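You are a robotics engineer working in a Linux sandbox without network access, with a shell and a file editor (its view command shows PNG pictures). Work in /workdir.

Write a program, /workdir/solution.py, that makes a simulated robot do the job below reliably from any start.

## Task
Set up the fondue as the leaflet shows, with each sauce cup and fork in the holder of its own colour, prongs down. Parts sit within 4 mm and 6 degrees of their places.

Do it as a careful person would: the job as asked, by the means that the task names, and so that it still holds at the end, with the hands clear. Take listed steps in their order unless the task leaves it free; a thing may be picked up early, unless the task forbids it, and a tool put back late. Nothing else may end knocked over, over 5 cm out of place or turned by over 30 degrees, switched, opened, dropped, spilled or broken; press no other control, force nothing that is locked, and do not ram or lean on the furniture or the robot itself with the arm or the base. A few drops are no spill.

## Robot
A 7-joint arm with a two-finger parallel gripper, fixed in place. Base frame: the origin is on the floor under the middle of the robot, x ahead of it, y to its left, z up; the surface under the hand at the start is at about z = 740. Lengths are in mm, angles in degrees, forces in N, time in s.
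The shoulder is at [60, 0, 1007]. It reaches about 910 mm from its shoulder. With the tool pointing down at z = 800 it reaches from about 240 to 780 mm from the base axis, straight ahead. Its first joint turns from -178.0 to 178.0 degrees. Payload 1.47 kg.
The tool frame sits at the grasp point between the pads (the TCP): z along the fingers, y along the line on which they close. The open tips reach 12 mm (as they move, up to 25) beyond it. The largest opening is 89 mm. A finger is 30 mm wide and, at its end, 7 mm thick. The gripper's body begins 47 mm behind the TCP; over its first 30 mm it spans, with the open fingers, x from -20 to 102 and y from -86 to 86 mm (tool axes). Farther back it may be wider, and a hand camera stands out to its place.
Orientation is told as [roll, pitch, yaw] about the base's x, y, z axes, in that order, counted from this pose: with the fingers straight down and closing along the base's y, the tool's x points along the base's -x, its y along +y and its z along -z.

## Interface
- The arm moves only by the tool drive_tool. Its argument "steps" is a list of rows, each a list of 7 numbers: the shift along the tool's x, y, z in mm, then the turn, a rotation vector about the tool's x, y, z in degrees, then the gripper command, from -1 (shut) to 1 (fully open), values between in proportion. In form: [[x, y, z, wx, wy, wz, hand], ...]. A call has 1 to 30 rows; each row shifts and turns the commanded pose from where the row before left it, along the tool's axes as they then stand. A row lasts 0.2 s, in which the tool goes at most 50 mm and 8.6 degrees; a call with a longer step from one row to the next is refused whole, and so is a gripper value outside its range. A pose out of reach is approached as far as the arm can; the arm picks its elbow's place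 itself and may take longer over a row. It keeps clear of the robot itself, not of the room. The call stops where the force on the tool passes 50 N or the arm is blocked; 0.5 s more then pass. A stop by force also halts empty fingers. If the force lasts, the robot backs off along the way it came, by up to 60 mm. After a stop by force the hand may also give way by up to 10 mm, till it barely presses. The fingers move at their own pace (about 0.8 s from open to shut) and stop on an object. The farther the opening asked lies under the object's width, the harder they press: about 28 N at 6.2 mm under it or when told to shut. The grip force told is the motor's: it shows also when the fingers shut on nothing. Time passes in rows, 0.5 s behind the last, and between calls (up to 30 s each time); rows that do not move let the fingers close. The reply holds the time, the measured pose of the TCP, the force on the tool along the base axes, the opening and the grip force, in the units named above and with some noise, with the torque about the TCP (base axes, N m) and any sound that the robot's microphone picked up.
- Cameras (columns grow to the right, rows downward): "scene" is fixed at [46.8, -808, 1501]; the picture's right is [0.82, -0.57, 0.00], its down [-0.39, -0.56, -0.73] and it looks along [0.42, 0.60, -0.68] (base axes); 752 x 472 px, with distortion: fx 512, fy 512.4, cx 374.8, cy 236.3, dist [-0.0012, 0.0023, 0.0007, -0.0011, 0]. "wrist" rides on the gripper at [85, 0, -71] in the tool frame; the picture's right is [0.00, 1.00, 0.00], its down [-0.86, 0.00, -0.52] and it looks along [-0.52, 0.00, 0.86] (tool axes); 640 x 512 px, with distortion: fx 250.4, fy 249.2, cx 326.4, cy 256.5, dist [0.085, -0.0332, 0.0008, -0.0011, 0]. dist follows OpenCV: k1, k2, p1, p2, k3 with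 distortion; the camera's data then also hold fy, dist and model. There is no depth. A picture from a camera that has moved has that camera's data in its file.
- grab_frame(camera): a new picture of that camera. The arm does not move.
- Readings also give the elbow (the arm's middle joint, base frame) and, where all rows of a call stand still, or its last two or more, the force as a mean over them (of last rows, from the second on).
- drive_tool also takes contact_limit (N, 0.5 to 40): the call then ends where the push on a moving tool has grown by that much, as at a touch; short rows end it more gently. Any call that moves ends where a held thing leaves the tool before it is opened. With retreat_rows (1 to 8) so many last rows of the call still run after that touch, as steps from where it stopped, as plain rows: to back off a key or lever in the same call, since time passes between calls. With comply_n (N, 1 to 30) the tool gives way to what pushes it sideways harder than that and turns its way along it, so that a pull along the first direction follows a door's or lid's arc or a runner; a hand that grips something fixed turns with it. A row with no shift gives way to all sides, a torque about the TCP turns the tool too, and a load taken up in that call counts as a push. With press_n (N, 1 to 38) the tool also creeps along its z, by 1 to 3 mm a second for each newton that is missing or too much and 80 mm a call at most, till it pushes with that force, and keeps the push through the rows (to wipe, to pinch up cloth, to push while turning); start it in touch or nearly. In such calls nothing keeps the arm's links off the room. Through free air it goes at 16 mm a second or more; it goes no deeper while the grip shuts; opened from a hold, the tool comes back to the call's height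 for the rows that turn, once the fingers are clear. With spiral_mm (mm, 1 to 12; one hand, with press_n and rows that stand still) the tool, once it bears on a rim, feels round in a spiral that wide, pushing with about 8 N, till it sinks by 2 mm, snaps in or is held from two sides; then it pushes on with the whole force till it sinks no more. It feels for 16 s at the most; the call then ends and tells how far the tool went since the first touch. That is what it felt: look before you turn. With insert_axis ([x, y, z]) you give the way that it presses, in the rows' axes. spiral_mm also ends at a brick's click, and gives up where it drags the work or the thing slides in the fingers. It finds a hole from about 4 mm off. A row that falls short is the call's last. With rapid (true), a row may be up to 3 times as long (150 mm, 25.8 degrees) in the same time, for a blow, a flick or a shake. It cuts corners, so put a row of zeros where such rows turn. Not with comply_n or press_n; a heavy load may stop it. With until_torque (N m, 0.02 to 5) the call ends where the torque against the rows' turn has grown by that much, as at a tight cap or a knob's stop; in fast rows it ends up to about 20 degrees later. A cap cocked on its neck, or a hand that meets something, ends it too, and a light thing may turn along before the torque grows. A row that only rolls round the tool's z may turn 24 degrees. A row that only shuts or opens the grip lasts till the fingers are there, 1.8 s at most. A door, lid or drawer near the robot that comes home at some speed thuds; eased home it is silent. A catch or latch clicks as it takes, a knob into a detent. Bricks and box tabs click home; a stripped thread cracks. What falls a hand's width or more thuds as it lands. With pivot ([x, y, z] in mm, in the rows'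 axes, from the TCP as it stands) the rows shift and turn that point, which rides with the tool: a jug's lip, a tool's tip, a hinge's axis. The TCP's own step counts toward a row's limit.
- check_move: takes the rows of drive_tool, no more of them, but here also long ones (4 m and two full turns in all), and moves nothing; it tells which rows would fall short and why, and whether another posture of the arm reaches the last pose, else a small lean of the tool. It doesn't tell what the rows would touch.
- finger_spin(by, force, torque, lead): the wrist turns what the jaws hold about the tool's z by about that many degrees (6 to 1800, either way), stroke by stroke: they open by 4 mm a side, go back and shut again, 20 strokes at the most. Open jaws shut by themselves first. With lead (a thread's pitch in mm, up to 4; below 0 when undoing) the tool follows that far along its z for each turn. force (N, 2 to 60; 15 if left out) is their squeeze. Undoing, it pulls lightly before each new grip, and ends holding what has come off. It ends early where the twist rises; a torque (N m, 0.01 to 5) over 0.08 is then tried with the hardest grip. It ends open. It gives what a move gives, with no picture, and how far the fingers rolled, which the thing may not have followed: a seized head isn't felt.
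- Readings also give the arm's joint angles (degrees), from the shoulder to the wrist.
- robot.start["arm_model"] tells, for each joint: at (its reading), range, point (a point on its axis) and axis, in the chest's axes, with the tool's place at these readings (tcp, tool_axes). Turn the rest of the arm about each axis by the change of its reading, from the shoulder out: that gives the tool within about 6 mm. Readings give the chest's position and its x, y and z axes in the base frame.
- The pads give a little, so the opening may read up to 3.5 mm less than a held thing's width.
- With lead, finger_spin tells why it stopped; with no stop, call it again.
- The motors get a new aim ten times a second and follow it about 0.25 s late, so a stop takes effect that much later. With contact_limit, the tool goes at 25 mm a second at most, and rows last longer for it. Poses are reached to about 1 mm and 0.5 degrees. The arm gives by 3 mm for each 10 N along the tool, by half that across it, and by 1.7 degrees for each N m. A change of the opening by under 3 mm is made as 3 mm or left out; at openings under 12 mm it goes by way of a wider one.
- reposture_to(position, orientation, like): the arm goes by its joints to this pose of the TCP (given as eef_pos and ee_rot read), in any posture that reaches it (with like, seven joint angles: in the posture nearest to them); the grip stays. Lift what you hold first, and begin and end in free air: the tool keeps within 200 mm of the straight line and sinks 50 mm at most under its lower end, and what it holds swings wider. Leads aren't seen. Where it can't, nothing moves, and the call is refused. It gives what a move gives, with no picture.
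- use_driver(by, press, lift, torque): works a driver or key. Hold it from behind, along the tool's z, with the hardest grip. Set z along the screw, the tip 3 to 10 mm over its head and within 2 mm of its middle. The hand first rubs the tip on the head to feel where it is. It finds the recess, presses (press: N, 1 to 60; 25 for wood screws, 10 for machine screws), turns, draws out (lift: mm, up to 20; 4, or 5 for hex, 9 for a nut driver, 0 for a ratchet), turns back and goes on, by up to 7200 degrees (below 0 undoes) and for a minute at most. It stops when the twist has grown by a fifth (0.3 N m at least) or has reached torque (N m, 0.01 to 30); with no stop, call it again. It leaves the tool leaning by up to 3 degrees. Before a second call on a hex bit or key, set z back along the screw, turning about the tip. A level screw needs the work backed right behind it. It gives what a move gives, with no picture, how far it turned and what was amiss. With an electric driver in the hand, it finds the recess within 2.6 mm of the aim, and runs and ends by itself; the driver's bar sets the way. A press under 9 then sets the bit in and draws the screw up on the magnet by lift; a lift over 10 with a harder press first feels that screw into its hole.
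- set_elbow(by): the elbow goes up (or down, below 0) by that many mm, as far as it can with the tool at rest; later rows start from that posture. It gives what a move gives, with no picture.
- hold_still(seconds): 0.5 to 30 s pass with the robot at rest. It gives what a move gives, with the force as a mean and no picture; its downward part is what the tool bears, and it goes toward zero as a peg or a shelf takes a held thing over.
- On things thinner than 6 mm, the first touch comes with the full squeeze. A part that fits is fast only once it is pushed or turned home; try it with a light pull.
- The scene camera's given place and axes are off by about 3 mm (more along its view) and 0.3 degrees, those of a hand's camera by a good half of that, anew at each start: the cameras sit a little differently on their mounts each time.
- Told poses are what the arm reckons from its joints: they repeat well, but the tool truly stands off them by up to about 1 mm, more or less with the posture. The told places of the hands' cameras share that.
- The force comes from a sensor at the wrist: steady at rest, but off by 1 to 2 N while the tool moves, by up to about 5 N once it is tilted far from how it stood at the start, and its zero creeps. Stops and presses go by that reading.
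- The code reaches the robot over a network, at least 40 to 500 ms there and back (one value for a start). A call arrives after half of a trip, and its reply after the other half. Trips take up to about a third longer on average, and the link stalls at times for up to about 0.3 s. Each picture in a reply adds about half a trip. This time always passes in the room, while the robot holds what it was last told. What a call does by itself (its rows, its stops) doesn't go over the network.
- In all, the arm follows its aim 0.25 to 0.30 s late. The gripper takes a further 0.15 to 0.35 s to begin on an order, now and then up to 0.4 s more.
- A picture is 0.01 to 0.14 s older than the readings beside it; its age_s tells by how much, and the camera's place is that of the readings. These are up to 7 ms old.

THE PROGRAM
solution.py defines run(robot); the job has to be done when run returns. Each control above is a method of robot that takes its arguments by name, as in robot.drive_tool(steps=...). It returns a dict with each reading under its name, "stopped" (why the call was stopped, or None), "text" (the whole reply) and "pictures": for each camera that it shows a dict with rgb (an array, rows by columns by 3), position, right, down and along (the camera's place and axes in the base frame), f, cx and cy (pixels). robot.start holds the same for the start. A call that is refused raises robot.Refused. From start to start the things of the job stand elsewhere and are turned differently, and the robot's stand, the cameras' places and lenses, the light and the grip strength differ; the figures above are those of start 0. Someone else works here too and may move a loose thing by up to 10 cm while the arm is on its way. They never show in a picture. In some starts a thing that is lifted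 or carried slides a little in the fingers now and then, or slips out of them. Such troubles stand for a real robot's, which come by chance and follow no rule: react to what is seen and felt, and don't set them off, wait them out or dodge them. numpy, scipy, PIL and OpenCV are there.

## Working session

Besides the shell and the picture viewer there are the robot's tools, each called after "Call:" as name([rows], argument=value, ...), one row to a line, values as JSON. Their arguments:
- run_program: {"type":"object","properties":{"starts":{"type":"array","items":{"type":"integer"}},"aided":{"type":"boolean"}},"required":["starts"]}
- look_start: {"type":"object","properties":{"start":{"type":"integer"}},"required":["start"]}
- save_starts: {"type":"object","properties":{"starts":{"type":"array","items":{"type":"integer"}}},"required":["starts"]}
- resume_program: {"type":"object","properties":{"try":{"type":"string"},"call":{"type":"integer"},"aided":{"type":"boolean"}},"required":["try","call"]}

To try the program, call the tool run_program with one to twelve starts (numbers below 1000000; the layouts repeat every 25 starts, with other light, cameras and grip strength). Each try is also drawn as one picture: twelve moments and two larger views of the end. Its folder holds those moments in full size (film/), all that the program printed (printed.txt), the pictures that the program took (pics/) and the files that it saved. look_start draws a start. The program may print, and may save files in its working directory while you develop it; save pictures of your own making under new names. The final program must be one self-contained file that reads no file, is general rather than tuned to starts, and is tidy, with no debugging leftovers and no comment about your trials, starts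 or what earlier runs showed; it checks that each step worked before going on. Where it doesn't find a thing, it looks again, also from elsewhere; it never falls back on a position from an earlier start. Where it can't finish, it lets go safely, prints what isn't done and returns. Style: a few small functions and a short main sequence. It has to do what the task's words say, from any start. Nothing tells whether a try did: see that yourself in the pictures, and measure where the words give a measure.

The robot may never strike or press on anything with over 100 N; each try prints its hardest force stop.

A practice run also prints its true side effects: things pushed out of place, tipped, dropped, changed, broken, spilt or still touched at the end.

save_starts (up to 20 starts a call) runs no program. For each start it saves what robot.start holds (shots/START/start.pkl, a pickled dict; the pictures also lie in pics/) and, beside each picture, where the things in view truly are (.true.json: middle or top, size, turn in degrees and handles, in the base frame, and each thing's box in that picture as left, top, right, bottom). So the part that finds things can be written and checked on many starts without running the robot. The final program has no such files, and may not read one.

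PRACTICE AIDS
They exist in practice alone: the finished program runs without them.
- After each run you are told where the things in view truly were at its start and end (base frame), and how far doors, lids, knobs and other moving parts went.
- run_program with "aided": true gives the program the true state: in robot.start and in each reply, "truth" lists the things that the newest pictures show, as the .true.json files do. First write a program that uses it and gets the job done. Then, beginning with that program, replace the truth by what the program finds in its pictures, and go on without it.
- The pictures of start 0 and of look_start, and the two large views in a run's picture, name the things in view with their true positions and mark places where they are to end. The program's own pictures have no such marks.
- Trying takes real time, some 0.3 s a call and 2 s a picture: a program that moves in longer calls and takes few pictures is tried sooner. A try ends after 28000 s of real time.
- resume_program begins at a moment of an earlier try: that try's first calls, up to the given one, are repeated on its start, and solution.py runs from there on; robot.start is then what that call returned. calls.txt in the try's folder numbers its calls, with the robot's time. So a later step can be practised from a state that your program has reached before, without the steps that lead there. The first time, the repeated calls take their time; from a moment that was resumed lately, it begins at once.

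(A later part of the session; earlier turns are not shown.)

```bash
cd /workdir && cat src/d_vision.py src/dbg.py
```

```text
# ---------------------------------------------------------------- seeing

FLAT, FREE = np.array([20, 20, 0, 0, 0, 10]), np.array([8, 8, 8, 10, 10, 10])
RANDOM = np.random.default_rng(0)


def hand_boxes(opening):
    """Middles and half sizes of boxes around the hand, in the tool frame and mirrored in y."""
    side, tip = opening / 2, finger_reach(opening)
    spans = np.array([[-15, 15, side, side + 8, tip - 22, tip], [-15, 15, side, side + 18, tip - 55, tip - 22],
                      [-16, 16, side, side + 42, tip - 100, tip - 55], [-22, 25, 0, 52, -85, -47],
                      [-40, 40, 0, 52, -150, -77], [20, 102, 0, 16, -102, -62], [-55, 0, 0, 22, -130, -85]])
    return spans.reshape(-1, 3, 2)


def finger_reach(opening):
    return np.sqrt(55 ** 2 - (opening / 2 - 9) ** 2) - 30


def camera_pose(picture):
    pose = shift(*picture["position"])
    pose[:3, :3] = Rotation.from_matrix(np.c_[picture["right"], picture["down"], picture["along"]]).as_matrix()
    return pose


class Optics:
    """What is known of the wrist camera: its told place on the hand, the error of that, and its colour cast."""

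    def __init__(self, start, tool):
        self.place = inv(tool) @ camera_pose(start["pictures"]["wrist"])
        self.error, self.balance = np.eye(4), np.ones(3)


class View:
    """One picture of the wrist camera."""

    def __init__(self, picture, optics, opening):
        self.lens, self.optics, self.told = picture, optics, camera_pose(picture)
        self.tool = self.told @ inv(optics.place)
        self.image = cv2.GaussianBlur(np.asarray(picture["rgb"], np.float32), (0, 0), 0.6)
        self.hand = np.full(self.image.shape[:2], 5000, np.float32)
        for box in hand_boxes(opening)[:4]:
            for side in (-1, 1):
                pixels = self.pixels(put(self.tool, lattice(*box) * [1, side, 1]))[0]
                cv2.fillConvexPoly(self.hand, cv2.convexHull(pixels.astype(np.int32)), 0)
        self.hand[:4] = self.hand[-4:] = self.hand[:, :4] = self.hand[:, -4:] = 0
        self.free, self.maps = self.hand, {}
        self.number = _N[0]  # DBG

    def pose(self):
        return self.told @ self.optics.error

    def pixels(self, points):
        """Where the points lie in the picture, and how far ahead of the camera."""
        x, y, depth = np.moveaxis(put(inv(self.pose()), points), -1, 0)
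        x, y = x / np.maximum(depth, 1), y / np.maximum(depth, 1)
        square = np.minimum(x * x + y * y, 3)
        k1, k2, p1, p2, k3 = self.lens["dist"]
        gain = 1 + square * (k1 + square * (k2 + square * k3)) + 2 * (p1 * y + p2 * x).clip(-0.1, 0.1)
        return np.stack([self.lens["f"] * (x * gain + p2 * square) + self.lens["cx"],
                         self.lens["fy"] * (y * gain + p1 * square) + self.lens["cy"]], -1), depth

    def hide(self, points, slack=8):
        """Takes what lies more than the slack behind these points as unseen."""
        pixels, depth = self.pixels(points)
        self.free = np.full_like(self.hand, 5000)
        shown = np.flatnonzero((depth > 20) & (abs(pixels - [320, 256]).max(1) < 350))
        for i in shown[np.argsort(-depth[shown])]:
            size = int(4.2 * self.lens["f"] / depth[i]) + 1
            cv2.circle(self.free, pixels[i].astype(int).tolist(), size, float(depth[i] + slack), -1)
        self.free = np.minimum(self.free, self.hand)

    def cells(self, pixels):
        return tuple(np.moveaxis(np.clip(pixels[..., ::-1] + 0.5, 0, np.array(self.free.shape) - 1).astype(int), -1, 0))

    def shows(self, pixels, depth):
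        return (depth > 20) & (depth < self.free[self.cells(pixels)])

    def backdrop(self, name, value):
        """The brightness against which a colour is judged: iron is told by being darker than its surroundings."""
        if name == "iron":
            return cv2.morphologyEx(value, cv2.MORPH_CLOSE, np.ones((45, 45)))
        if name == "slim iron":
            return cv2.medianBlur(np.where(self.hand > 0, value, 255).clip(0, 254).astype(np.uint8), 61)
        return np.median(value[self.hand > 0])

    def colour(self, name):
        """How well each pixel fits a colour, from 0 to 1. Metal is more purple than stone."""
        key = name, *self.optics.balance
        if key not in self.maps:
            balanced = (self.image * self.optics.balance).astype(np.float32)
            hue, saturation, value = cv2.split(cv2.cvtColor(balanced, cv2.COLOR_RGB2HSV))
            red, green, blue = cv2.split(cv2.GaussianBlur(balanced, (0, 0), 1.2))
            purple = (red + blue - 2 * green) / (green + 5)
            if name == "slim iron":
                value *= 1 - 4 * purple.clip(-0.02, 0.12) * (saturation < 0.55)
            value /= 1 + self.backdrop(name, value)
            middle, tolerance, pale, vivid, dark, bright = COLOURS[name]
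            margin = np.minimum.reduce([(tolerance - abs(wrap(hue - middle))) / 5, (saturation - pale) / 0.1,
                                        (vivid - saturation) / 0.1, (value - dark) / 0.15, (bright - value) / 0.3])
            share = np.clip(margin + 0.5, 0, 1)
            if name == "steel":
                share *= np.interp(purple, (0.02, 0.06), (0.4, 1))
            self.maps[key] = cv2.GaussianBlur(share, (0, 0), 1)
        return self.maps[key]

    def contour(self, shape, poses):
        """At each pose: the shape's edge points, their pixels, the edges' directions as complex numbers, and which show."""
        points, along, facing = shape.outline((inv(poses) @ self.pose())[:, :3, 3])
        pixels, depth = self.pixels(put(poses, points))
        direction = (self.pixels(put(poses, points + 0.1 * along))[0] - pixels) @ [1, 1j]
        return points, pixels, direction / (abs(direction) + 1e-9), facing & self.shows(pixels, depth)

    def alignment(self, shape, poses):
        """How well the picture's edges run along the shape's at each of the poses."""
        if "edges" not in self.maps:
            slope = ((cv2.Sobel(self.image, -1, 1, 0) + 1j * cv2.Sobel(self.image, -1, 0, 1)) ** 2).sum(2)
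            slope /= abs(slope) + 1200
            self.maps["edges"] = cv2.GaussianBlur(slope.real, (0, 0), 1.5) - 1j * cv2.GaussianBlur(slope.imag, (0, 0), 1.5)
        _, pixels, direction, seen = self.contour(shape, poses)
        return -((self.maps["edges"][self.cells(pixels)] * direction ** 2).real * seen).sum(1) / (seen.sum(1) + 15)

    def match(self, shape, pose, reach):
        """For the shape's visible edge points: the nearest edge within reach pixels, its normal and its strength."""
        *found, seen = self.contour(shape, pose[None])
        points, start, direction = (values[seen] for values in found)
        normal = np.c_[-direction.imag, direction.real]
        if not len(points):
            return points, start, normal, np.zeros(0)
        steps = np.arange(-reach - 1, reach + 1.1, 0.25)
        across = (start[:, None] + steps[:, None] * normal[:, None]).astype(np.float32)
        profile = cv2.remap(self.image, across[..., 0], across[..., 1], cv2.INTER_CUBIC, borderMode=cv2.BORDER_REPLICATE)
        change = np.linalg.norm(profile[:, 4:] - profile[:, :-4], axis=2)
        before, here, after, steps = change[:, :-2], change[:, 1:-1], change[:, 2:], steps[3:-3]
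        peaks = here * (here >= before) * (here > after)
        best = np.arange(len(points)), (peaks * np.exp(-1.4 * (steps / reach) ** 2)).argmax(1)
        offset = steps[best[1]] + ((before - after) / np.minimum(before - 2 * here + after, -1e-3) / 8)[best].clip(-0.2, 0.2)
        return points, start + offset[:, None] * normal, normal, peaks[best] ** 2 / (peaks[best] ** 2 + 36)


def coverage(views, colour, points):
    """The share of the colour at the points (last but one axis), over the views that show them; a half if none does."""
    total = count = 0
    for view in views:
        pixels, depth = view.pixels(points)
        seen = view.shows(pixels, depth)
        total, count = total + (view.colour(colour)[view.cells(pixels)] * seen).mean(-1), count + seen.mean(-1)
    return (total + 0.2) / (count + 0.4)


def likeness(shape, views, poses, stride=1):
    """How well the shape's colours fit the views at each of the poses, up to 1."""
    contrasts = [coverage(views, colour, put(poses, inside[::stride])) - coverage(views, colour, put(poses, outside[::stride]))
                 for colour, inside, outside, _ in shape.coats]
    return np.average(contrasts, 0, [last(coat) for coat in shape.coats])


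def fit(shape, views, pose, spread, frame=None, reaches=(6, 4, 2, 2)):
    """Draws the pose onto the edges in the views; also gives the share of edges that agree.

    spread tells how far it may shift along and turn about the frame's axes. Six more values free the camera's mount.
    """
    frame = shift(*put(pose, shape.middle())) if frame is None else frame
    optics, error, spread = views[0].optics, views[0].optics.error, np.r_[spread, np.zeros(12 - len(spread))]

    def moved(state):
        change = state * spread
        optics.error = error @ shift(*change[6:9]) @ turn(*change[9:])
        return frame @ shift(*change[:3]) @ turn(*change[3:6]) @ inv(frame) @ pose

    def misfit(state):
        trial = moved(state)
        return np.concatenate([((view.pixels(put(trial, points))[0] - edge) * normal).sum(1)
                               for view, (points, edge, normal, _) in zip(views, matches)])

    state = np.zeros(12)
    for reach in reaches:
        matches = [view.match(shape, moved(state), reach) for view in views]
        strength = np.concatenate([match[3] for match in matches])
        residual = misfit(state)
        slopes = np.array([100 * (misfit(state + step / 100) - residual) if step @ spread else 0 * residual
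                           for step in np.eye(12)])
        for _ in range(4):
            weighted = slopes * strength / (1 + (residual / (0.25 * reach)) ** 2)
            step = -np.linalg.solve(weighted @ slopes.T + np.eye(12), weighted @ residual + state)
            state, residual = state + step, residual + step @ slopes
    return moved(state), (strength * np.exp(-residual ** 2)).sum() / (len(strength) + 5)


def motions(states):
    """Poses from rows of shifts and rotation vectors."""
    poses = np.tile(np.eye(4), (len(states), 1, 1))
    poses[:, :3, :3], poses[:, :3, 3] = Rotation.from_rotvec(states[:, 3:], degrees=True).as_matrix(), states[:, :3]
    return poses


def climb(rate, states, step, breadth=250):
    """Breeds the states towards a high rating with ever smaller random steps, keeping unlike ones; the best come first."""
    scores = rate(states)
    for size in np.geomspace(1, 0.06, 12):
        order = np.argsort(-scores)
        niches = np.unique(states[order] // np.maximum(2 * step, 0.1), axis=0, return_index=True)[1]
        best = order[np.sort(niches)[:int(breadth * (0.1 + size ** 2))]]
        trials = np.repeat(states[best], 6, axis=0)
        trials += RANDOM.normal(0, size, trials.shape) * step
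        states, scores = np.r_[states[best], trials], np.r_[scores[best], rate(trials)]
    return states[np.argsort(-scores)]


def rating(shape, views, poses):
    return np.mean([view.alignment(shape, poses) for view in views], 0) + 0.3 * likeness(shape, views, poses)


def scored(shape, views, pose, spread, *options):
    """The fitted pose, and how well its edges and colours agree with the views."""
    pose, agreement = fit(shape, views, pose, spread, *options)
    return pose, agreement * likeness(shape, views, pose) * (lean(pose) <= shape.most_lean)


def settle(shape, views, pose, spread, frame=None):
    """The best pose within the spread of a guess, and its score."""
    frame = shift(*put(pose, shape.middle())) if frame is None else frame

    def poses(states):
        return frame @ motions(states * spread) @ inv(frame) @ pose

    states = RANDOM.normal(0, 1, (600, 6)) * RANDOM.uniform(0, 1.5, (600, 1))
    states = climb(lambda trials: rating(shape, views, poses(trials)) - 0.01 * (trials ** 2).sum(1), states, 0.5, 100)
    return scored(shape, views, poses(states[:1])[0], np.minimum(spread, 2), frame, (3, 2, 2))


def or_double(shape, views, pose, score, spread, frame=None):
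    """The pose and its score, unless one of those in which the shape looks nearly the same fits clearly better."""
    if shape.doubles:
        poses = pose @ np.array(shape.doubles)
        double, rival = settle(shape, views, poses[rating(shape, views, poses).argmax()], spread, frame)
        if rival > 1.05 * score:
            return double, rival
    return pose, score


def best_of(shape, views, poses, spread, taken):
    """Fits the first few poses that lie apart from each other and from the taken points; gives the best and its score."""
    def middles(poses):
        return put(poses, shape.middle()[None])

    def free(poses):
        return (np.linalg.norm(middles(poses) - taken, axis=2) > 11).all(1)

    found, poses = [(poses[0], 0)], poses[free(poses) & (lean(poses) <= shape.most_lean)]
    while len(found) < 12 and len(poses):
        found.append(scored(shape, views, poses[0], spread))
        apart = np.linalg.norm(middles(poses) - middles(poses[:1]), axis=2)[:, 0] > 3 * len(found)
        poses = poses[apart | (poses[:, :3, 2] @ poses[0, :3, 2] < 0.9)]
    found.append(settle(shape, views, max(found, key=last)[0], spread / 2))
    found.append(or_double(shape, views, *max(found, key=last), spread / 4))
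    return max(((pose, score * free(pose[None])[0]) for pose, score in found), key=last)


def search_level(shape, views, rest, middle, reach):
    """Likely poses of a shape that rests as given within reach of a point, the best first."""
    rest = shift(*-put(rest, shape.coats[0][1].mean(0))[:2]) @ rest
    states = RANDOM.uniform(-1, 1, (int(reach ** 2 / 7), 6)) * [reach, reach, 0, 0, 0, 180] + [*middle[:2], 0, 0, 0, 0]
    states = states[(np.hypot(*(states[:, :2] - middle[:2]).T) < reach) & (abs(np.hypot(*states[:, :2].T) - 570) < 380)]
    states = states[np.argsort(-likeness(shape, views, motions(states) @ rest, 4))[:3000]]
    states = climb(lambda trials: likeness(shape, views, motions(trials) @ rest), states, np.array([10, 10, 0, 0, 0, 30]))
    poses = motions(np.vstack([states + [0, 0, 0, 0, 0, angle] for angle in range(0, 360, 30)])) @ rest
    return poses[np.argsort(-likeness(shape, views, poses))]


def search_fallen(shape, views, middle, reach):
    """Likely poses of a shape that lies anyhow within reach of a point, the best first."""
    colour, inside = shape.coats[0][:2]
    pivot, count = shift(*-inside.mean(0)), 20000
    spots = RANDOM.uniform([-1, -1, 0], 1, (15 * count, 3)) ** [1, 1, 3] * [reach, reach, 220] + [*middle[:2], TABLE + 3]
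    spots = spots[np.argsort(-coverage(views, colour, spots[:, None]))[:2000]]
    spins = Rotation.from_quat(RANDOM.normal(size=(count, 4)))
    places = RANDOM.choice(spots, count) - spins.apply(put(pivot, RANDOM.choice(inside, count)))
    states = np.c_[places, spins.as_rotvec(degrees=True)]

    def sunk(trials):
        return np.maximum(TABLE - 2 - put(motions(trials) @ pivot, shape.bulk[::7])[..., 2].min(1), 0) / 50

    step = np.array([6, 6, 6, 15, 15, 15])
    states = climb(lambda trials: likeness(shape, views, motions(trials) @ pivot) - sunk(trials), states, 2 * step)
    states = np.r_[states, turned_over(states)]
    return motions(climb(lambda trials: rating(shape, views, motions(trials) @ pivot) - sunk(trials), states, step)) @ pivot


def turned_over(states):
    spins = Rotation.from_rotvec(states[:, 3:], degrees=True) * Rotation.from_rotvec([np.pi, 0, 0])
    return np.c_[states[:, :3], spins.as_rotvec(degrees=True)]
np.set_printoptions(precision=1, suppress=True, linewidth=200)
_LOG = open("log.txt", "w")
_TRUTH = []
_N = [0]
_LAST = {}
_CUR = ["-", "-"]
def log(*a):
    if a[0] == "PART": _CUR[:] = a[1], _CUR[0]
    print(*[round(float(x), 2) if isinstance(x, (float, np.floating)) else x for x in a], file=_LOG, flush=True)
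def SOUND(reply):
    _LAST["time"] = reply["time_s"]
    if _LAST["time"] > LIMIT: raise SystemExit("too long")
    return " ".join(l for l in reply.get("text", "").split("\n") if "sound" in l.lower() or "thud" in l)[:80]
def TRUTH(reply):
    _N[0] += 1
    _TRUTH[:] = reply.get("truth", [])
    log("  look", _N[0])
    if _CUR[0].endswith(("fork", "guard")): log("  stand", _LAST["time"], *[(t["name"][:3], *t["centre"][:2], t["tilt"]) for t in _TRUTH if t["name"] in ("fondue pot", "splash guard") or "fork" in t["name"] and t["centre"][2] > 850])
    for t in _TRUTH:
        if "leg" in t["name"]: continue
        old = _LAST.get(t["name"])
        if old is not None and np.linalg.norm(np.subtract(old, t["centre"])) > 2.5 and _CUR[0] not in t["name"] and _CUR[1] not in t["name"]: log("NOTE moved", t["name"], old, t["centre"])
        _LAST[t["name"]] = t["centre"]
def _true(thing, c):
    T = [t for t in _TRUTH if thing.name in t["name"]]
    return min(T, key=lambda t: np.linalg.norm(c - t["centre"])) if T else None
def _centre(thing, pose):
    h = {"slab": 88, "burner cup": 17.6, "fuel tin": 32.5, "burner crown": 17, "iron leg": 105, "pot ring": 16, "fondue pot": 74, "splash guard": 32}.get(thing.name, 220 if "fork" in thing.name else 36)
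    return put(pose, [0, 0, h / 2])
def _off(thing, pose):
    c = _centre(thing, pose); t = _true(thing, c)
    if t is None: return None, None
    e = np.array(t["centre"], float)
    if "ring" in thing.name: e[:2] -= polar(10.5, t["yaw"] + 90)
    return c - e, t
def ERR(thing, pose):
    d, t = _off(thing, pose)
    return "" if t is None else f"err {d} tilt {lean(pose):.1f}/{t['tilt']}"
def SEATERR(bench, part):
    d, t = _off(part, bench.slab.pose @ part.seat)
    return "" if t is None else f"{-d} tilt {t['tilt']} yaw {wrap(t['yaw'] - bearing(bench.slab.pose[:3, 0])):.0f}"
def DUMP(bench, thing, views, middle, reach):
    import pickle
    with open("finds.pkl", "ab") as f:
        pickle.dump(dict(looks=[v.number for v in views], part=bench.parts.index(thing), middle=middle, reach=reach, truth=list(_TRUTH), joints=bench.arm.joints,
                         poses=[(t.pose, t.berth) for t in [bench.slab, *bench.others, *bench.parts]], error=bench.optics.error, balance=bench.optics.balance), f)
def DRAW(view, thing, pose):
    import pickle
    with open("fits.pkl", "ab") as f:
        pickle.dump((_N[0], thing.name, pose, view.optics.error, view.optics.balance, view.told), f)
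def FINISH(bench):
    if not _TRUTH: return
    bench.arm.wait(20); seen = []
    for station in ((10, 200, 370, 270, 80), (-40, 0, 440, 180, 18)):
        look_from(bench, bench.slab.pose, *station); seen += _TRUTH
    _TRUTH[:] = seen
    for part in bench.parts: log("END", part.name, SEATERR(bench, part))
LIMIT = 1400
```

```bash
cd /workdir && cat src/e_bench.py src/f_plan.py
```

```text
# ---------------------------------------------------------------- the things on the table

CROSS_PLAY = (2.5, 0.5, 1.5, 0.1, 4, 0.1)  # of a rod that is held across


@dataclass(eq=False)
class Thing:
    name: str
    shape: Shape
    seat: np.ndarray = None  # where it belongs, in the slab's frame
    depth: float = 0  # it is in its seat when it stops less than this above it
    width: float = 0  # between the fingers
    grips: list = ()  # tool poses in its own frame, the best first
    rescue: list = ()  # more of them, for when it has fallen
    period: int = 15  # it is the same after a turn by this much
    play: tuple = (2.5, 0.7, 3.5, 1.5, 3, 1.5)  # how it may shift and turn in the fingers
    rest: np.ndarray = None  # how it is laid out, if not upright on the table
    mount: np.ndarray = None  # bulk of what it is laid out in
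    tippy: bool = False  # it leans in its seat unless it is let go just right
    berth: np.ndarray = None  # its mount, where it was found
    pose: np.ndarray = None
    spare: float = 22  # how much wider than the thing the fingers open
    tried: tuple = ()  # tool poses by which it was to be taken

    def middle(self):
        return put(self.pose, self.shape.middle())


def grips(width, low, pitches=(0, 20, 35, -20, 45, -35), sides=(0,), turns=(0,)):
    """Tool poses whose finger tips come down to the height low, about the axis or on a wall to its side."""
    poses = []
    for pitch, angle, side in product(pitches, turns, sides):
        slant = np.sin(np.radians(pitch))
        tips = turn(z=angle + 180 * (side < 0)) @ shift(-9 * (slant if side else np.sign(slant)), side, low + 15 * abs(slant))
        poses.append(tips @ turn(y=pitch) @ shift(z=finger_reach(width)) @ DOWN)
    return poses


def cross_grips(heights, pitches, depths):
    """Tool poses across a rod at the given heights, with the fingers' corners reaching past its axis by the depths."""
    return [shift(np.sign(pitch) * (15 * abs(np.cos(np.radians(pitch))) - depth), 0, height) @ turn(y=pitch)
            @ shift(z=finger_reach(12)) @ DOWN for height, depth, pitch in product(heights, depths, pitches)]


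def round_part(name, shape, seat, depth, width, low):
    """A part that is taken across its width, also when it lies on its side or upside down."""
    rescue = [inv(rest) @ grip for rest in shape.rests()[1:]
              for grip in grips(width, max(put(rest, shape.middle())[2] - 14, 3), (60, 50, -35, 35, 0), turns=(0, 180))]
    return Thing(name, shape, seat, depth, width, grips(width, low), rescue)


def fondue_parts():
    """The parts in the leaflet's order."""
    block, across = lattice(range(-25, 26, 5), np.linspace(-22, 22, 10), [17]), range(-15, 16, 5)
    rack = np.r_[lattice([7], across, [194, 199, 204]), lattice([4], across, [50, 55, 60]),
                 lattice([-13.6], across, range(15, 206, 5))]
    leg_rescue = cross_grips((74, 55, 88, 30, 10), (60, 75, 45, 90, -60, -45, -90, 115, -115), (8, 4.5, 2.5, 0.6, -1.5, -3.2))
    fork_rescue = cross_grips((157, 180, 200, 143), (75, 90, 60, 105, -75, -90), (11, 4.5, 2.5))
    return [
        round_part("burner cup", burner_shape(), shift(z=18), 2.6, 57.6, 5.5),
        round_part("fuel tin", tin_shape(), shift(z=22), 4, 43.5, 17),
        round_part("burner crown", crown_shape(), shift(z=40.5), 3.5, 53.6, 3.5),
        *(round_part(f"{colour} sauce cup", cup_shape(colour), shift(*at, 18), 3, 55.2, 16) for colour, at in HOLDERS.items()),
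        *(Thing("iron leg", leg_shape(), shift(*at, 18), 8, 12, grips(12, 64), leg_rescue, play=(0.7, 0.3, 3, 0.2, 0.3, 0.2),
                rest=shift(z=6), mount=block) for at in SOCKETS),
        Thing("pot ring", ring_shape(), shift(z=109.7), 3.5, 10.4, grips(10, 2.5, (0, 10, -10), (50, -50), (90, 70, 110)),
              grips(10, 2.5, (0, 25, -25, 40, -40), (50, -50), (90, 60, 120)), period=120),
        Thing("fondue pot", pot_shape(), shift(z=120) @ turn(z=90), 2.2, 6.7,
              grips(7, 44, (0, 15, -15, 30), (58.5, -58.5), (0, 25, -25, 45, -45)),
              grips(7, 55, (0, 25, -25, 45, -45), (58.5, -58.5), (0, 30, -30, 60, -60, 90)), period=180),
        Thing("splash guard", guard_shape(), shift(z=188), 3, 55.2, grips(55, 20.5)),
        *(Thing(f"{colour} fondue fork", fork_shape(colour), shift(*at, 18), 8, 11.5, cross_grips([157], (75, 90), [11]),
                fork_rescue, play=CROSS_PLAY, rest=shift(z=22) @ turn(y=-90), mount=rack, tippy=True) for colour, at in TUBES.items())]


class Ground:
    """Height map of the table and of what stands on it."""

    def __init__(self, points):
        self.heights = {0: np.full((1100, 1100), TABLE, np.float32)}
        np.maximum.at(self.heights[0], self.cells(points), points[:, 2])

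    @staticmethod
    def cells(points):
        return tuple(np.moveaxis(points[..., :2] / 2 + 550, -1, 0).astype(int).clip(0, 1099))

    def rise(self, points, margin):
        """How far the points have to go up to clear everything within the margin around them."""
        if margin not in self.heights:
            disc = cv2.getStructuringElement(cv2.MORPH_ELLIPSE, (margin + 1, margin + 1))
            self.heights[margin] = cv2.dilate(self.heights[0], disc)
        return (self.heights[margin][self.cells(points)] - points[..., 2]).max(-1)


class Bench:
    """The robot, and what it knows of the table."""

    def __init__(self, robot):
        self.robot, self.arm = robot, Arm(robot)
        self.optics = Optics(robot.start, self.arm.pose)
        self.slab, self.parts = Thing("slab", slab_shape()), fondue_parts()
        self.others = [Thing("leaflet", leaflet_shape()), Thing("bowl", bowl_shape())]
        self.base = np.vstack([circle(1050, radius, self.arm.chain.points[0], 90) for radius in range(10, 110, 10)])
        self.held = self.grip = None

    def known(self, without=None):
        things = [self.slab, *self.others, *self.parts]
        return [thing for thing in things if thing.pose is not None and thing is not without]

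    def bulk(self, without=None):
        return np.vstack([np.zeros((0, 3)), *(put(thing.pose, thing.shape.bulk) for thing in self.known(without))])

    def obstacles(self, without=None):
        points = [self.base, self.bulk(without), *(part.berth for part in self.parts if part.berth is not None)]
        if self.slab.pose is not None:
            points += [put(self.slab.pose, circle(SLAB_TOP, radius, count=150)) for radius in range(0, 144, 6)]
        return np.vstack(points)

    def ground(self, without=None):
        return Ground(self.obstacles(without))

    def look(self):
        reply = self.robot.grab_frame(camera="wrist")
        TRUTH(reply)  # DBG
        return View(reply["pictures"]["wrist"], self.optics, self.arm.opening)


# ---------------------------------------------------------------- planning

CLEARANCE = 22
BALL = np.vstack([circle(55 * np.sin(angle), 55 * np.cos(angle), count=12) for angle in (-1.1, -0.4, 0.4, 1.1)])
BENDS = [(0, 0), *product((-150, -90, -40, 40, 90, 150), (0,)), *product((-70, 0, 70), (-60, 60))]
TIMINGS = ((0, 1), (0, 0.4), (0.3, 0.7), (0.65, 1))


def balls(middles):
    return (np.array(middles)[:, None] + BALL).reshape(-1, 3)


def hand_points(opening, spacing=9):
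    half = np.vstack([lattice(*(np.linspace(a, b, int((b - a) / spacing) + 2) for a, b in box)) for box in hand_boxes(opening)])
    return np.r_[half, half * [1, -1, 1], balls(lattice([0], [0], [-190, -220, -250]))]


def forearm_clear(chain, ground, joints):
    tool, pivots, _ = chain.forward(joints)
    spine = np.r_[np.linspace(pivots[3], pivots[5], 14), np.linspace(pivots[5], put(tool, [0, 0, -250]), 4)]
    return ground.rise(balls(spine), 14) < 0


def turns(bench, ground, part, pose, grip, period=None):
    """Yields a cost and a pose for each way to turn the part that leaves room and reach for this grip, roomy ones first."""
    chain, hand, options = bench.arm.chain, hand_points(part.width + part.spare), []
    for angle in range(0, 360, period or part.period):
        turned = pose @ turn(z=angle)
        tool = turned @ grip
        crowded = [ground.rise(put(tool, hand), margin) > 0 for margin in (4, 8, 14, 24)]
        if not crowded[0]:
            twist = abs(wrap(bearing(tool[:3, 1]) - bearing(tool[:3, 3]) + 90))
            folded = max(0, 300 - np.linalg.norm(put(tool, chain.wrist) - chain.points[0])) / 80
            options.append((np.dot(crowded, [0, 2, 1, 0.3]) + (twist / 150) ** 2 + (1 + tool[2, 2]) * 3 + folded, turned))
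    for cost, turned in sorted(options, key=first):
        joints = chain.posture(turned @ grip)
        if joints is not None and forearm_clear(chain, ground, joints):
            for lift, more in ((250, 0), (170, 0.2), (130, 0.6), (70, 1.5)):
                if chain.solve(shift(z=lift) @ turned @ grip, joints) is not None:
                    yield cost + more, turned
                    break


def laid_down(part, grip):
    """How the part can be put on a level surface with this grip: as near to upright as the hand allows. Rods are laid flat."""
    hand, across = put(grip, hand_points(part.width + part.spare, 22)), part.mount is not None and abs(grip[2, 2]) < 0.75
    poses = [part.shape.resting(tilt, -bearing(-grip[:3, 2])) for tilt in ([90] if across else [0, 75, 90, 180])]
    return next((pose for pose in poses if put(pose, hand)[:, 2].min() > 1), poses[-1])


def choose_grip(bench, part):
    """The untried grip that best suits both the part as it stands and its seat, or else the part alone."""
    ground, best = bench.ground(without=part), (np.inf,)
    ranked = [*((min(0.4 * rank, 1.5), grip) for rank, grip in enumerate(part.grips)),
              *((6 + rank / 40, grip) for rank, grip in enumerate(part.rescue))]

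    def best_turn(pose, grip, otherwise):
        options = ((cost, turned) for cost, turned in turns(bench, ground, part, pose, grip)
                   if not any(np.allclose(turned @ grip, tool, atol=[[0.15, 0.15, 0.15, 6]]) for tool in part.tried))
        return min(islice(options, 3), key=first, default=(otherwise, None))

    for (part.spare, tight), (cost, grip) in product(((22, 0), (10, 4)), ranked):
        taking, turned = best_turn(part.pose, grip, np.inf) if cost + tight < best[0] else (np.inf, None)
        if cost + tight + taking < best[0]:
            placing = best_turn(bench.slab.pose @ part.seat, grip, 20 + lean(laid_down(part, grip)) / 9)[0]
            best = min(best, (cost + tight + taking + placing, turned, part.spare, grip), key=first)
    if best[0] == np.inf:
        raise Trouble(f"there is no room to grip the {part.name}")
    _, part.pose, part.spare, grip = best
    log("  plan", part.name, best[0], [i for i, g in enumerate([*part.grips, *part.rescue]) if g is grip] + [part.spare] * (part.spare < 22))  # DBG
    part.tried += (part.pose @ grip,)
    return grip


def outfit(bench):
    """Points of the hand and of what it holds, in the tool's frame."""
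    hand = hand_points(bench.arm.opening, 22)
    return hand if bench.held is None else np.r_[hand, put(inv(bench.grip), bench.held.shape.bulk[::2])]


def above(bench, ground, tool):
    """The tool pose, raised till the hand and its load are clear of everything."""
    return shift(z=max(0, ground.rise(put(tool, outfit(bench)), 16) + CLEARANCE)) @ tool


def polar_form(pose):
    """Radius and azimuth of a tool pose, its heading from that azimuth, its roll and its pitch."""
    heading, roll, pitch = Rotation.from_matrix(pose[:3, :3] @ DOWN[:3, :3]).as_euler("ZXY", degrees=True)
    azimuth = bearing(pose[:3, 3])
    return np.array([np.hypot(*pose[:2, 3]), azimuth, (heading - azimuth) % 360, roll, pitch])


def curves(start, goal, step):
    """Yields ways of the tool from start to goal at height zero: bent to either side, and turning early, late or all along."""
    begin, change = polar_form(start), polar_form(goal) - polar_form(start)
    across, time = unit(np.cross([0, 0, 1], (goal - start)[:3, 3]))[:2], np.linspace(0, 1, 400)
    timings = [TIMINGS if abs(angle) > 20 else TIMINGS[:1] for angle in change[[2, 4]]]
    for (bow, wave), turning, tipping in product(BENDS, *timings):
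        shares = [np.interp(time, timing, (0, 1)) for timing in ((0, 1), (0, 1), turning, tipping, tipping)]
        radius, azimuth, heading, roll, pitch = begin[:, None] + change[:, None] * shares
        places = np.c_[polar(radius, azimuth)] + np.outer(bow * np.sin(np.pi * time) + wave * np.sin(2 * np.pi * time), across)
        angles = np.c_[azimuth + heading, roll, pitch]
        effort = np.r_[0, np.cumsum(np.linalg.norm(np.diff(np.c_[places / step, angles / 6], axis=0), axis=1))]
        rows = np.r_[np.searchsorted(effort, np.linspace(0, effort[-1], int(effort[-1]) + 2)[:-1]), -1]
        poses = np.tile(np.eye(4), (len(rows), 1, 1))
        poses[:, :2, 3] = places[rows]
        poses[:, :3, :3] = Rotation.from_euler("ZXY", angles[rows], degrees=True).as_matrix() @ DOWN[:3, :3]
        yield poses


def reaches(arm, ground, poses):
    """Whether the arm can follow the poses smoothly, with its forearm clear."""
    joints = arm.joints
    for pose in poses:
        before, joints = joints, arm.chain.solve(pose, joints)
        if joints is None or abs(joints - before).max() > 25 or not forearm_clear(arm.chain, ground, joints):
            return False
    log("  predict", joints.round())  # DBG
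    return True


def route(bench, ground, tool):
    """Poses that take the hand to just above the tool pose, or None. A load is kept low and away from the table's edge."""
    start, goal, points, ways = bench.arm.aim, above(bench, ground, tool), outfit(bench), []
    step = 30 if bench.held is None else 20
    for poses in curves(start, goal, step):
        heights, rows = ground.rise(put(poses, points), 16) + CLEARANCE, np.arange(len(poses))
        if bench.held is None:
            ramps = [end[2, 3] + np.linalg.norm(poses[:, :2, 3] - end[:2, 3], axis=1) for end in (start, goal)]
            heights = np.max([heights, np.linspace(start[2, 3], goal[2, 3], len(poses)), np.min(ramps, 0).clip(0, TABLE + 130)], 0)
        poses[:, 2, 3] = (heights - step * np.maximum(abs(rows - rows[:, None]) - 1, 0)).max(1)
        risky = bench.held is not None and put(inv(bench.slab.pose), poses[:, :3, 3])[:, 0] < -140
        ways.append((np.sum((poses[:, 2, 3] - TABLE) / 30 + 8 * risky), poses))
    for _, poses in sorted(ways, key=first)[:60]:
        way = [*between(start, poses[0], 0.7 * step), *poses, *between(poses[-1], goal, 0.7 * step)]
        if reaches(bench.arm, ground, [*way, *between(goal, tool)]):
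            log("  route", len(way), "top", poses[:, 2, 3].max(), goal[:3, 3], polar_form(goal))  # DBG
            return way
    return None


def unwind(bench):
    """Brings the arm into its easy posture, high over the table."""
    arm = bench.arm
    log("NOTE unwind", arm.joints)  # DBG
    arm.lift(max(0, 1100 - arm.aim[2, 3]))
    arm.swing(turn(z=bearing(arm.aim[:3, 3])) @ shift(450, 0, 1130) @ turn(z=180) @ DOWN)


def travel(bench, *tools):
    """Takes the hand to just above the first of the tool poses to which there is a free way; gives its index."""
    ground = bench.ground(without=bench.held)
    bench.arm.raise_elbow()
    twisted = int(bench.held is None and abs(bench.arm.joints[2]) > 80)
    for unwound in (False, True)[twisted:]:
        if unwound:
            rise_clear(bench)
            unwind(bench)
        for index, tool in enumerate(tools):
            way = route(bench, ground, tool)
            if way is not None:
                if not bench.arm.follow(way):
                    raise Trouble("the arm was stopped on its way")
                return index
    raise Trouble("there is no free way for the arm")


def rise_clear(bench):
    bench.arm.lift(above(bench, bench.ground(without=bench.held), bench.arm.aim)[2, 3] - bench.arm.aim[2, 3])
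```

```bash
cd /workdir && cat src/g_job.py; cat exp_drop.py; cat ed.py
```

```text
# ---------------------------------------------------------------- finding things

PLAIN, SURE, LIKELY = 0.33, 0.24, 0.08  # scores of a sighting
MOUNT = np.array([1.5, 1.5, 2.5, 0.2, 0.2, 0.2])  # how far the camera may sit off its told place
# Camera stations: place in the slab's frame, heading and tilt of the hand.
OVER_SLAB = [(10, 70, 270, 270, 15), (70, 0, 270, 180, 15), (10, -70, 270, 90, 15)]
OVER_TABLE = [(40, 200, 370, 110, 15), (80, 330, 370, 200, 15), (20, -260, 370, 250, 15), (70, -350, 370, 170, 15)]
OVER_RIM = [(0, 480, 400, 250, 10), (180, 280, 400, 190, 30), (-40, 100, 420, 100, 10), (-40, -100, 420, 260, 10),
            (180, -280, 400, 170, 30), (0, -480, 400, 110, 10)]


def look_from(bench, frame, x, y, z, heading, tilt):
    """A view from a station given in a frame, or from as near to it as the arm gets."""
    tool = frame @ shift(x, y, z) @ turn(z=heading) @ turn(y=tilt) @ DOWN @ shift(*-bench.optics.place[:3, 3])
    inward = np.sign(500 - np.hypot(*tool[:2, 3])) * np.array(polar(1, bearing(tool[:3, 3])))
    tools = (shift(*inward * distance) @ tool for distance in range(0, 400, 25))
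    with suppress(Trouble):
        travel(bench, *islice((tool for tool in tools if bench.arm.chain.posture(tool) is not None), 5))
    return bench.look()


def look_around(bench, point, height=290):
    """Views of a point from the robot's side and from both flanks."""
    frame = shift(*point[:2], min(point[2], TABLE + 120) + height) @ turn(z=bearing(point))
    return [look_from(bench, frame, *station) for station in ((-20, 80, 0, 250, 15), (30, 0, 0, 180, 18), (-20, -80, 0, 110, 15))]


def supported(bench, thing, pose):
    """Whether the thing at this pose neither sinks into the table or the slab nor floats."""
    points = put(pose, thing.shape.bulk)
    x, y, z = put(inv(bench.slab.pose), points).T
    height = (z - SLAB_TOP * (np.hypot(x, y) < 138)).min()
    return height > -4 and (height < 4 or KDTree(bench.obstacles(without=thing)).query(points)[0].min() < 9)


def locate(bench, thing, views, middle, reach, fallen=False):
    """The best pose and its score for the thing as it is laid out, or also as it may have fallen."""
    shape, rests = thing.shape, [shift(z=TABLE) @ (np.eye(4) if thing.rest is None else thing.rest)]
    taken = np.array([[0, 0, 0], *(other.middle() for other in bench.known(without=thing))])
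    DUMP(bench, thing, views, middle, reach) if fallen else 0  # DBG
    for view in views:
        view.hide(bench.bulk(without=thing), -6)
    rests += [shift(z=TABLE + height) @ rest for rest in shape.rests() for height in (0, SLAB_TOP) if fallen]
    found = [(1.15, *best_of(shape, views, search_level(shape, views, rest, middle, reach), FLAT, taken)) for rest in rests]
    if fallen:
        found += [(1, *best_of(shape, views, search_fallen(shape, views, middle, reach), FREE, taken))]
        found += [(1.15, *settle(shape, views, thing.pose, FREE / 3))] if thing.pose is not None else []
        found = [(favour * (1 if supported(bench, thing, pose) else 0.6), pose, score) for favour, pose, score in found]
    pose, score = max(((pose, favour * score) for favour, pose, score in found), key=last)
    log("  spot", thing.name, len(views), reach, [round(float(f[0] * f[2]), 2) for f in found], ERR(thing, pose))  # DBG
    DRAW(views[-1], thing, pose)  # DBG
    return pose @ turn(z=bearing(pose[2, :2])) if thing.period == 15 and lean(pose) > 5 else pose, score


def spot(bench, thing, views, middle, reach):
    """Searches the views for the thing as it is laid out; tells whether it was found."""
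    pose, score = locate(bench, thing, views, middle, reach)
    if score > SURE:
        thing.pose, thing.berth = pose, None if thing.mount is None else put(pose, thing.mount)
    return score > SURE


def find(bench, part):
    """Looks for the part around where it was, then all over the table. A doubtful sighting gets a closer look."""
    bench.arm.set_opening(89)
    middle = bench.slab.middle() if part.pose is None else part.middle()
    views, found = look_around(bench, middle), []
    for stations, reach in (([], 170), (OVER_TABLE, 800), (OVER_RIM, 800)):
        views += [look_from(bench, bench.slab.pose, *station) for station in stations]
        pose, score = locate(bench, part, views, middle, reach, fallen=True)
        if stations or score < PLAIN:
            near = put(pose, part.shape.middle())
            pose, score = locate(bench, part, look_around(bench, near, 250), near, 80, fallen=True)
        found.append((pose, score))
        if score > SURE:
            break
    pose, score = max(found, key=last)
    if score < 2 * LIKELY:
        raise Trouble(f"the {part.name} is nowhere to be seen")
    part.pose = pose


def find_slab(bench):
    """Finds the slab; gives the views used."""
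    scene = bench.robot.start["pictures"]["scene"]
    middle = np.array(scene["position"]) + np.array(scene["along"]) * (TABLE - scene["position"][2]) / scene["along"][2]
    views = []
    for aside in (0, 25, -25):
        views.append(look_from(bench, shift(z=TABLE) @ turn(z=bearing(middle) + aside), 560, 0, 400, 180, 18))
        if spot(bench, bench.slab, views, middle, 500):
            return views
    raise Trouble("the slab is nowhere to be seen")


def balance_colours(bench, views):
    """Takes the camera's colour cast from the grey stone of the slab."""
    bare = put(bench.slab.pose, np.r_[circle(SLAB_TOP, 88, count=60), circle(SLAB_TOP, 46, count=30)])
    stone = np.median(np.vstack([view.image[view.cells(view.pixels(bare)[0])] for view in views]), 0)
    bench.optics.balance = stone.mean() / stone


def calibrate(bench, views):
    """Fits the slab's pose together with the camera's true place on the hand, from several first guesses of that."""
    slab, optics, found = bench.slab, bench.optics, []
    for optics.error in motions(RANDOM.normal(0, np.linspace(0, 1.5, 24)[:, None] * MOUNT)):
        pose, agreement = fit(slab.shape, views, slab.pose, (*FLAT, *MOUNT), reaches=(8, 6, 4, 3, 2))
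        found.append((pose, optics.error, agreement))
    pose, optics.error, _ = max(found, key=last)
    slab.pose = fit(slab.shape, views, pose, (*FLAT, *MOUNT), reaches=(2, 2, 1.5))[0]


def survey(bench):
    """Finds everything on the table, and how the camera truly sits on the hand."""
    slab, (leaflet, bowl) = bench.slab, bench.others
    unwind(bench)
    views = find_slab(bench)
    balance_colours(bench, views[-1:])
    views += [look_from(bench, slab.pose, *station) for station in OVER_TABLE]
    if not spot(bench, leaflet, views, slab.pose[:3, 3], 600):
        views += [look_from(bench, slab.pose, *station) for station in OVER_RIM]
        spot(bench, leaflet, views, slab.pose[:3, 3], 600)
    close = [views[0]] + [look_from(bench, slab.pose, *station) for station in OVER_SLAB]
    views += close[1:]
    close[0].free = close[0].hand
    calibrate(bench, close)
    log("SLAB", ERR(slab, slab.pose), bench.optics.error[:3, 3], rotvec(bench.optics.error))  # DBG
    balance_colours(bench, close[1:])
    for stations in ([], [], OVER_RIM, []):
        missing = [part for part in bench.parts if part.pose is None]
        views += [look_from(bench, slab.pose, *station) for station in stations if missing]
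        for thing in sorted(missing, key=lambda part: -len(part.shape.bulk)) + [bowl] * (bowl.pose is None):
            spot(bench, thing, views, slab.pose[:3, 3], 750)
    legs = [part for part in bench.parts if part.name == "iron leg" and part.pose is not None]
    for leg in legs:
        leg.berth = put(shift(*leg.pose[:3, 3]) @ turn(z=bearing(legs[0].middle() - legs[-1].middle())), leg.mount)
    for part in bench.parts:
        if part.pose is None:
            find(bench, part)


def refit(bench, thing, view, spread, frame=None):
    """The thing's pose near the noted one in a view, or None if it does not show there."""
    view.hide(bench.bulk(without=thing))
    pose, score = settle(thing.shape, [view], thing.pose, np.array(spread), frame)
    if thing is not bench.held or lean(pose) > 45:
        pose, score = or_double(thing.shape, [view], pose, score, np.array(spread), frame)
    log("  refit", thing.name, score, "moved", (pose - thing.pose)[:3, 3], rotvec(pose @ inv(thing.pose)), ERR(thing, pose))  # DBG
    DRAW(view, thing, pose)  # DBG
    return pose if score > LIKELY else None


# ---------------------------------------------------------------- the steps

FEELING = [(0, 0), *((1.7, angle) for angle in (0, 180, 60, 240, 120, 300)),
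           *((3.4, angle) for angle in (0, 180, 45, 225, 135, 315, 90, 270)), (5.5, 0), (5.5, 180)]


def approach(bench, part):
    """Brings the open hand over the part, as last seen from there; gives the grip."""
    for _ in range(5):
        grip = choose_grip(bench, part)
        planned = part.pose
        bench.arm.set_opening(part.width + part.spare)
        travel(bench, planned @ grip)
        pose = refit(bench, part, bench.look(), (3, 3, 0.7, 0, 0, 3 if part.period > 15 or lean(planned) > 20 else 0))
        if pose is None:
            find(bench, part)
            continue
        part.pose = pose
        if gap(planned @ grip, pose @ grip) < 6:
            return grip
    raise Trouble(f"the {part.name} does not stay in sight")


def lower(arm, tool, beyond=0):
    """Goes level to above the tool pose, then down to it or beyond till a touch; gives the height left above it."""
    arm.slide(shift(z=arm.aim[2, 3] - tool[2, 3]) @ tool)
    arm.slide(shift(z=-beyond) @ tool, 3 if beyond else 5, contact_limit=4 if beyond else 5)
    return arm.pose[2, 3] - tool[2, 3]


def pick(bench, part):
    arm = bench.arm
    grip = approach(bench, part)
    if lower(arm, part.pose @ grip) > 3:
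        raise Trouble(f"the fingers met something beside the {part.name}")
    arm.set_opening(0)
    bench.held, bench.grip = part, inv(part.pose) @ arm.pose
    check_hold(bench)
    if not any(grip is usual for usual in part.grips):
        rise_clear(bench)
        check_hold(bench)
        measure(bench, bench.look())


def holding(bench):
    return bench.held is not None and abs(bench.arm.opening - bench.held.width) < 3


def check_hold(bench):
    if not holding(bench):
        raise Trouble(f"the {bench.held.name} is not in the fingers")


def measure(bench, view):
    """Sees how the held part lies in the fingers."""
    part = bench.held
    part.pose = view.tool @ inv(bench.grip)
    play = CROSS_PLAY if abs(bench.grip[2, 2]) < 0.6 else part.play
    for _ in range(3):
        before, pose = part.pose, refit(bench, part, view, play, view.tool @ shift(z=12))
        part.pose = before if pose is None else pose
        if gap(before, part.pose) < 4:
            break
    bench.grip = inv(part.pose) @ view.tool


def slab_drift(bench, view):
    """The small shift with which the slab shows from here."""
    pose = refit(bench, bench.slab, view, (1.2, 1.2, 0.5, 0, 0, 0.3))
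    return np.eye(4) if pose is None else pose @ inv(bench.slab.pose)


def insert(bench, part):
    """Carries the held part to its seat and feels it in."""
    arm, ground = bench.arm, bench.ground(without=part)
    seats = [seat for _, seat in sorted(turns(bench, ground, part, bench.slab.pose @ part.seat, bench.grip), key=first)[:6]]
    if not seats:
        raise Trouble(f"the {part.name} has to be laid down and taken anew")
    seat = seats[travel(bench, *(seat @ bench.grip for seat in seats))]
    for count, (distance, angle) in enumerate(FEELING):
        check_hold(bench)
        if count % 4 < 2:
            view = bench.look()
            measure(bench, view)
            drift = slab_drift(bench, view)
        tool = drift @ seat @ bench.grip
        height = lower(arm, shift(*polar(distance, angle + bearing(tool[:3, 1]) + 90)) @ tool, part.depth + 3)
        log("  feel", part.name, count, bool(arm.stopped), height)  # DBG
        check_hold(bench)
        if not arm.stopped:
            rise_clear(bench)
        elif height < part.depth + 0.4 * count:
            return
        else:
            arm.lift(7)
    raise Trouble(f"the {part.name} does not go into its seat")


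def sway(bench, fork, foot, room):
    """Opens the fingers by the room; gives how far the fork's top then tips along them and towards one of them."""
    bench.arm.set_opening(fork.width + room)
    bench.arm.wait(1.5)
    fork.pose = foot
    pose = refit(bench, fork, bench.look(), (0.3, 0.3, 0.3, 1.2, 2, 0), foot)
    log("  sway", *((0, 0) if pose is None else put(inv(foot) @ pose, [0, 0, 200])[:2]), room)  # DBG
    return (0, 0) if pose is None else put(inv(foot) @ pose, [0, 0, 200])[:2]


def balance(bench, fork):
    """Lets the fork go between barely open fingers, and takes and rights it again as long as it tips."""
    arm = bench.arm
    foot = arm.aim @ inv(bench.grip)
    for _ in range(15):
        along, aside = sway(bench, fork, foot, 5.5)
        if abs(along) < 4.5 and abs(aside) < 2.4:
            along, aside = sway(bench, fork, foot, 18)
            if np.hypot(along, aside) < 5:
                return
        arm.slide(foot @ turn(y=np.degrees(along / 200)) @ bench.grip, 3)
        arm.set_opening(0)
        check_hold(bench)
        foot = foot @ turn(0.15 * np.sign(aside) * (abs(along) < 4.5), -0.25 * np.sign(along) * (abs(along) > 2))
        arm.slide(foot @ bench.grip, 3)


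def release(bench):
    """Opens the fingers and takes the hand up, clear of everything."""
    arm, part = bench.arm, bench.held
    part.pose, bench.held = arm.pose @ inv(bench.grip), None
    arm.set_opening(part.width + part.spare - 4)
    rise_clear(bench)


def at_seat(bench, part):
    """Whether the part's noted pose is in its seat."""
    error = inv(bench.slab.pose @ part.seat) @ part.pose
    aside = np.hypot(*put(error, part.shape.middle())[:2])
    spin = wrap(bearing(error[:3, 0]), part.period) * (part.period > 15)
    return aside < 3.8 and abs(error[2, 3]) < min(part.depth + 0.6, 4) and lean(error) < 2.5 + part.depth / 2 and abs(spin) < 4.5


def confirm(bench, part):
    """Whether the part shows in its seat from where the hand is."""
    pose = refit(bench, part, bench.look(), (1.2, 1.2, 1, 1.5, 1.5, 1))
    part.pose = part.pose if pose is None else pose
    log("  confirm", part.name, (inv(bench.slab.pose @ part.seat) @ part.pose)[:3, 3], lean(part.pose), "TRUE", SEATERR(bench, part))  # DBG
    log("NOTE doubt", part.name) if pose is None or not at_seat(bench, part) else 0  # DBG
    return pose is not None and at_seat(bench, part)


def set_aside(bench):
    """Takes the held part down onto a free piece of the table."""
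    part, ground, crowd = bench.held, bench.ground(without=bench.held), bench.obstacles(without=bench.held)[:, :2]
    spots = put(bench.slab.pose, lattice(range(-90, 91, 30), range(-420, 421, 30), [0]))
    spots = sorted(spots, key=lambda at: gap(shift(*at), bench.arm.aim) / 20 - min(np.hypot(*(crowd - at[:2]).T).min(), 150))
    grip = shift(z=8) @ laid_down(part, bench.grip) @ bench.grip
    places = (place for at in spots for _, place in islice(turns(bench, ground, part, shift(*at), grip, 30), 3))
    tools = [place @ grip for place in islice(places, 9)]
    lower(bench.arm, tools[travel(bench, *tools)], 16)


def let_go(bench):
    """Sets down what is still in the fingers, and takes the hand up."""
    try:
        if holding(bench):
            set_aside(bench)
    except (Trouble, bench.robot.Refused):
        if holding(bench):
            bench.arm.slide(shift(z=TABLE - bench.arm.aim[2, 3]) @ bench.arm.aim, 4, contact_limit=4)
    if bench.held is not None:
        release(bench)
    rise_clear(bench)


def install(bench, part):
    """Puts one part into its seat, starting over where something goes wrong; tells whether it is there."""
    for attempt in range(10):
        log("PART", part.name)  # DBG
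        try:
            if attempt:
                let_go(bench)
                find(bench, part)
                if at_seat(bench, part):
                    return True
            pick(bench, part)
            insert(bench, part)
            if part.tippy:
                balance(bench, part)
            release(bench)
            if confirm(bench, part):
                return True
        except (Trouble, bench.robot.Refused) as trouble:
            print(f"{part.name}: {trouble}") if "stopped on its way" not in str(trouble) else 0  # DBG
            #FINAL print(f"{part.name}: {trouble}")
            log("TROUBLE", trouble)  # DBG
    return False


def run(robot):
    bench = Bench(robot)
    left = list(bench.parts)
    try:
        survey(bench)
        while left and install(bench, left[0]):
            left.pop(0)
    except (Trouble, robot.Refused) as trouble:
        print(f"Stopped: {trouble}")
    let_go(bench)
    bench.arm.lift(80)
    FINISH(bench)  # DBG
    print("Not done: " + ", ".join(part.name for part in left) if left else "The fondue is set up.")


# test only: lets each part fall once, somewhere on its way
_RNG = np.random.default_rng()
_follow, _insert = Arm.follow, insert
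_ARMED = []
def follow(self, poses, **options):
    if not _ARMED or len(poses) < 8: return _follow(self, poses, **options)
    part = _ARMED.pop(); k = int(_RNG.integers(1, len(poses) - 1))
    if k > 4: _follow(self, poses[:k - 4])
    rows = []
    for i in range(max(k - 4, 0), min(k + 3, len(poses))):
        step, self.aim = inv(self.aim) @ poses[i], poses[i]
        rows.append([*map(float, step[:3, 3]), *map(float, rotvec(step)), float((part.width + 8) / 44.5 - 1) if i >= k - 1 else -1.0])
    self.read(self.robot.drive_tool(steps=rows)); self.aim = self.pose
    self.robot.hold_still(seconds=1.0)
    self.set_opening(0)
    log("DROP", part.name, k, len(poses), self.pose[:3, 3], self.opening)
    return False
Arm.follow = follow
def insert(bench, part):
    if not hasattr(part, "dropped") and _RNG.random() < CHANCE(part): _ARMED.append(part)
    part.dropped = True
    _insert(bench, part)
CHANCE = lambda part: 0.8 if "leg" in part.name else 0.6 if "fork" in part.name else 0.3
LIMIT = 2600
def sub(f,a,b):
    s=open(f).read(); assert s.count(a)==1,(f,a,s.count(a)); open(f,'w').write(s.replace(a,b))
A,B,C,D,E,F,G=[f'src/{n}.py' for n in ('a_base','b_shapes','c_arm','d_vision','e_bench','f_plan','g_job')]
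```

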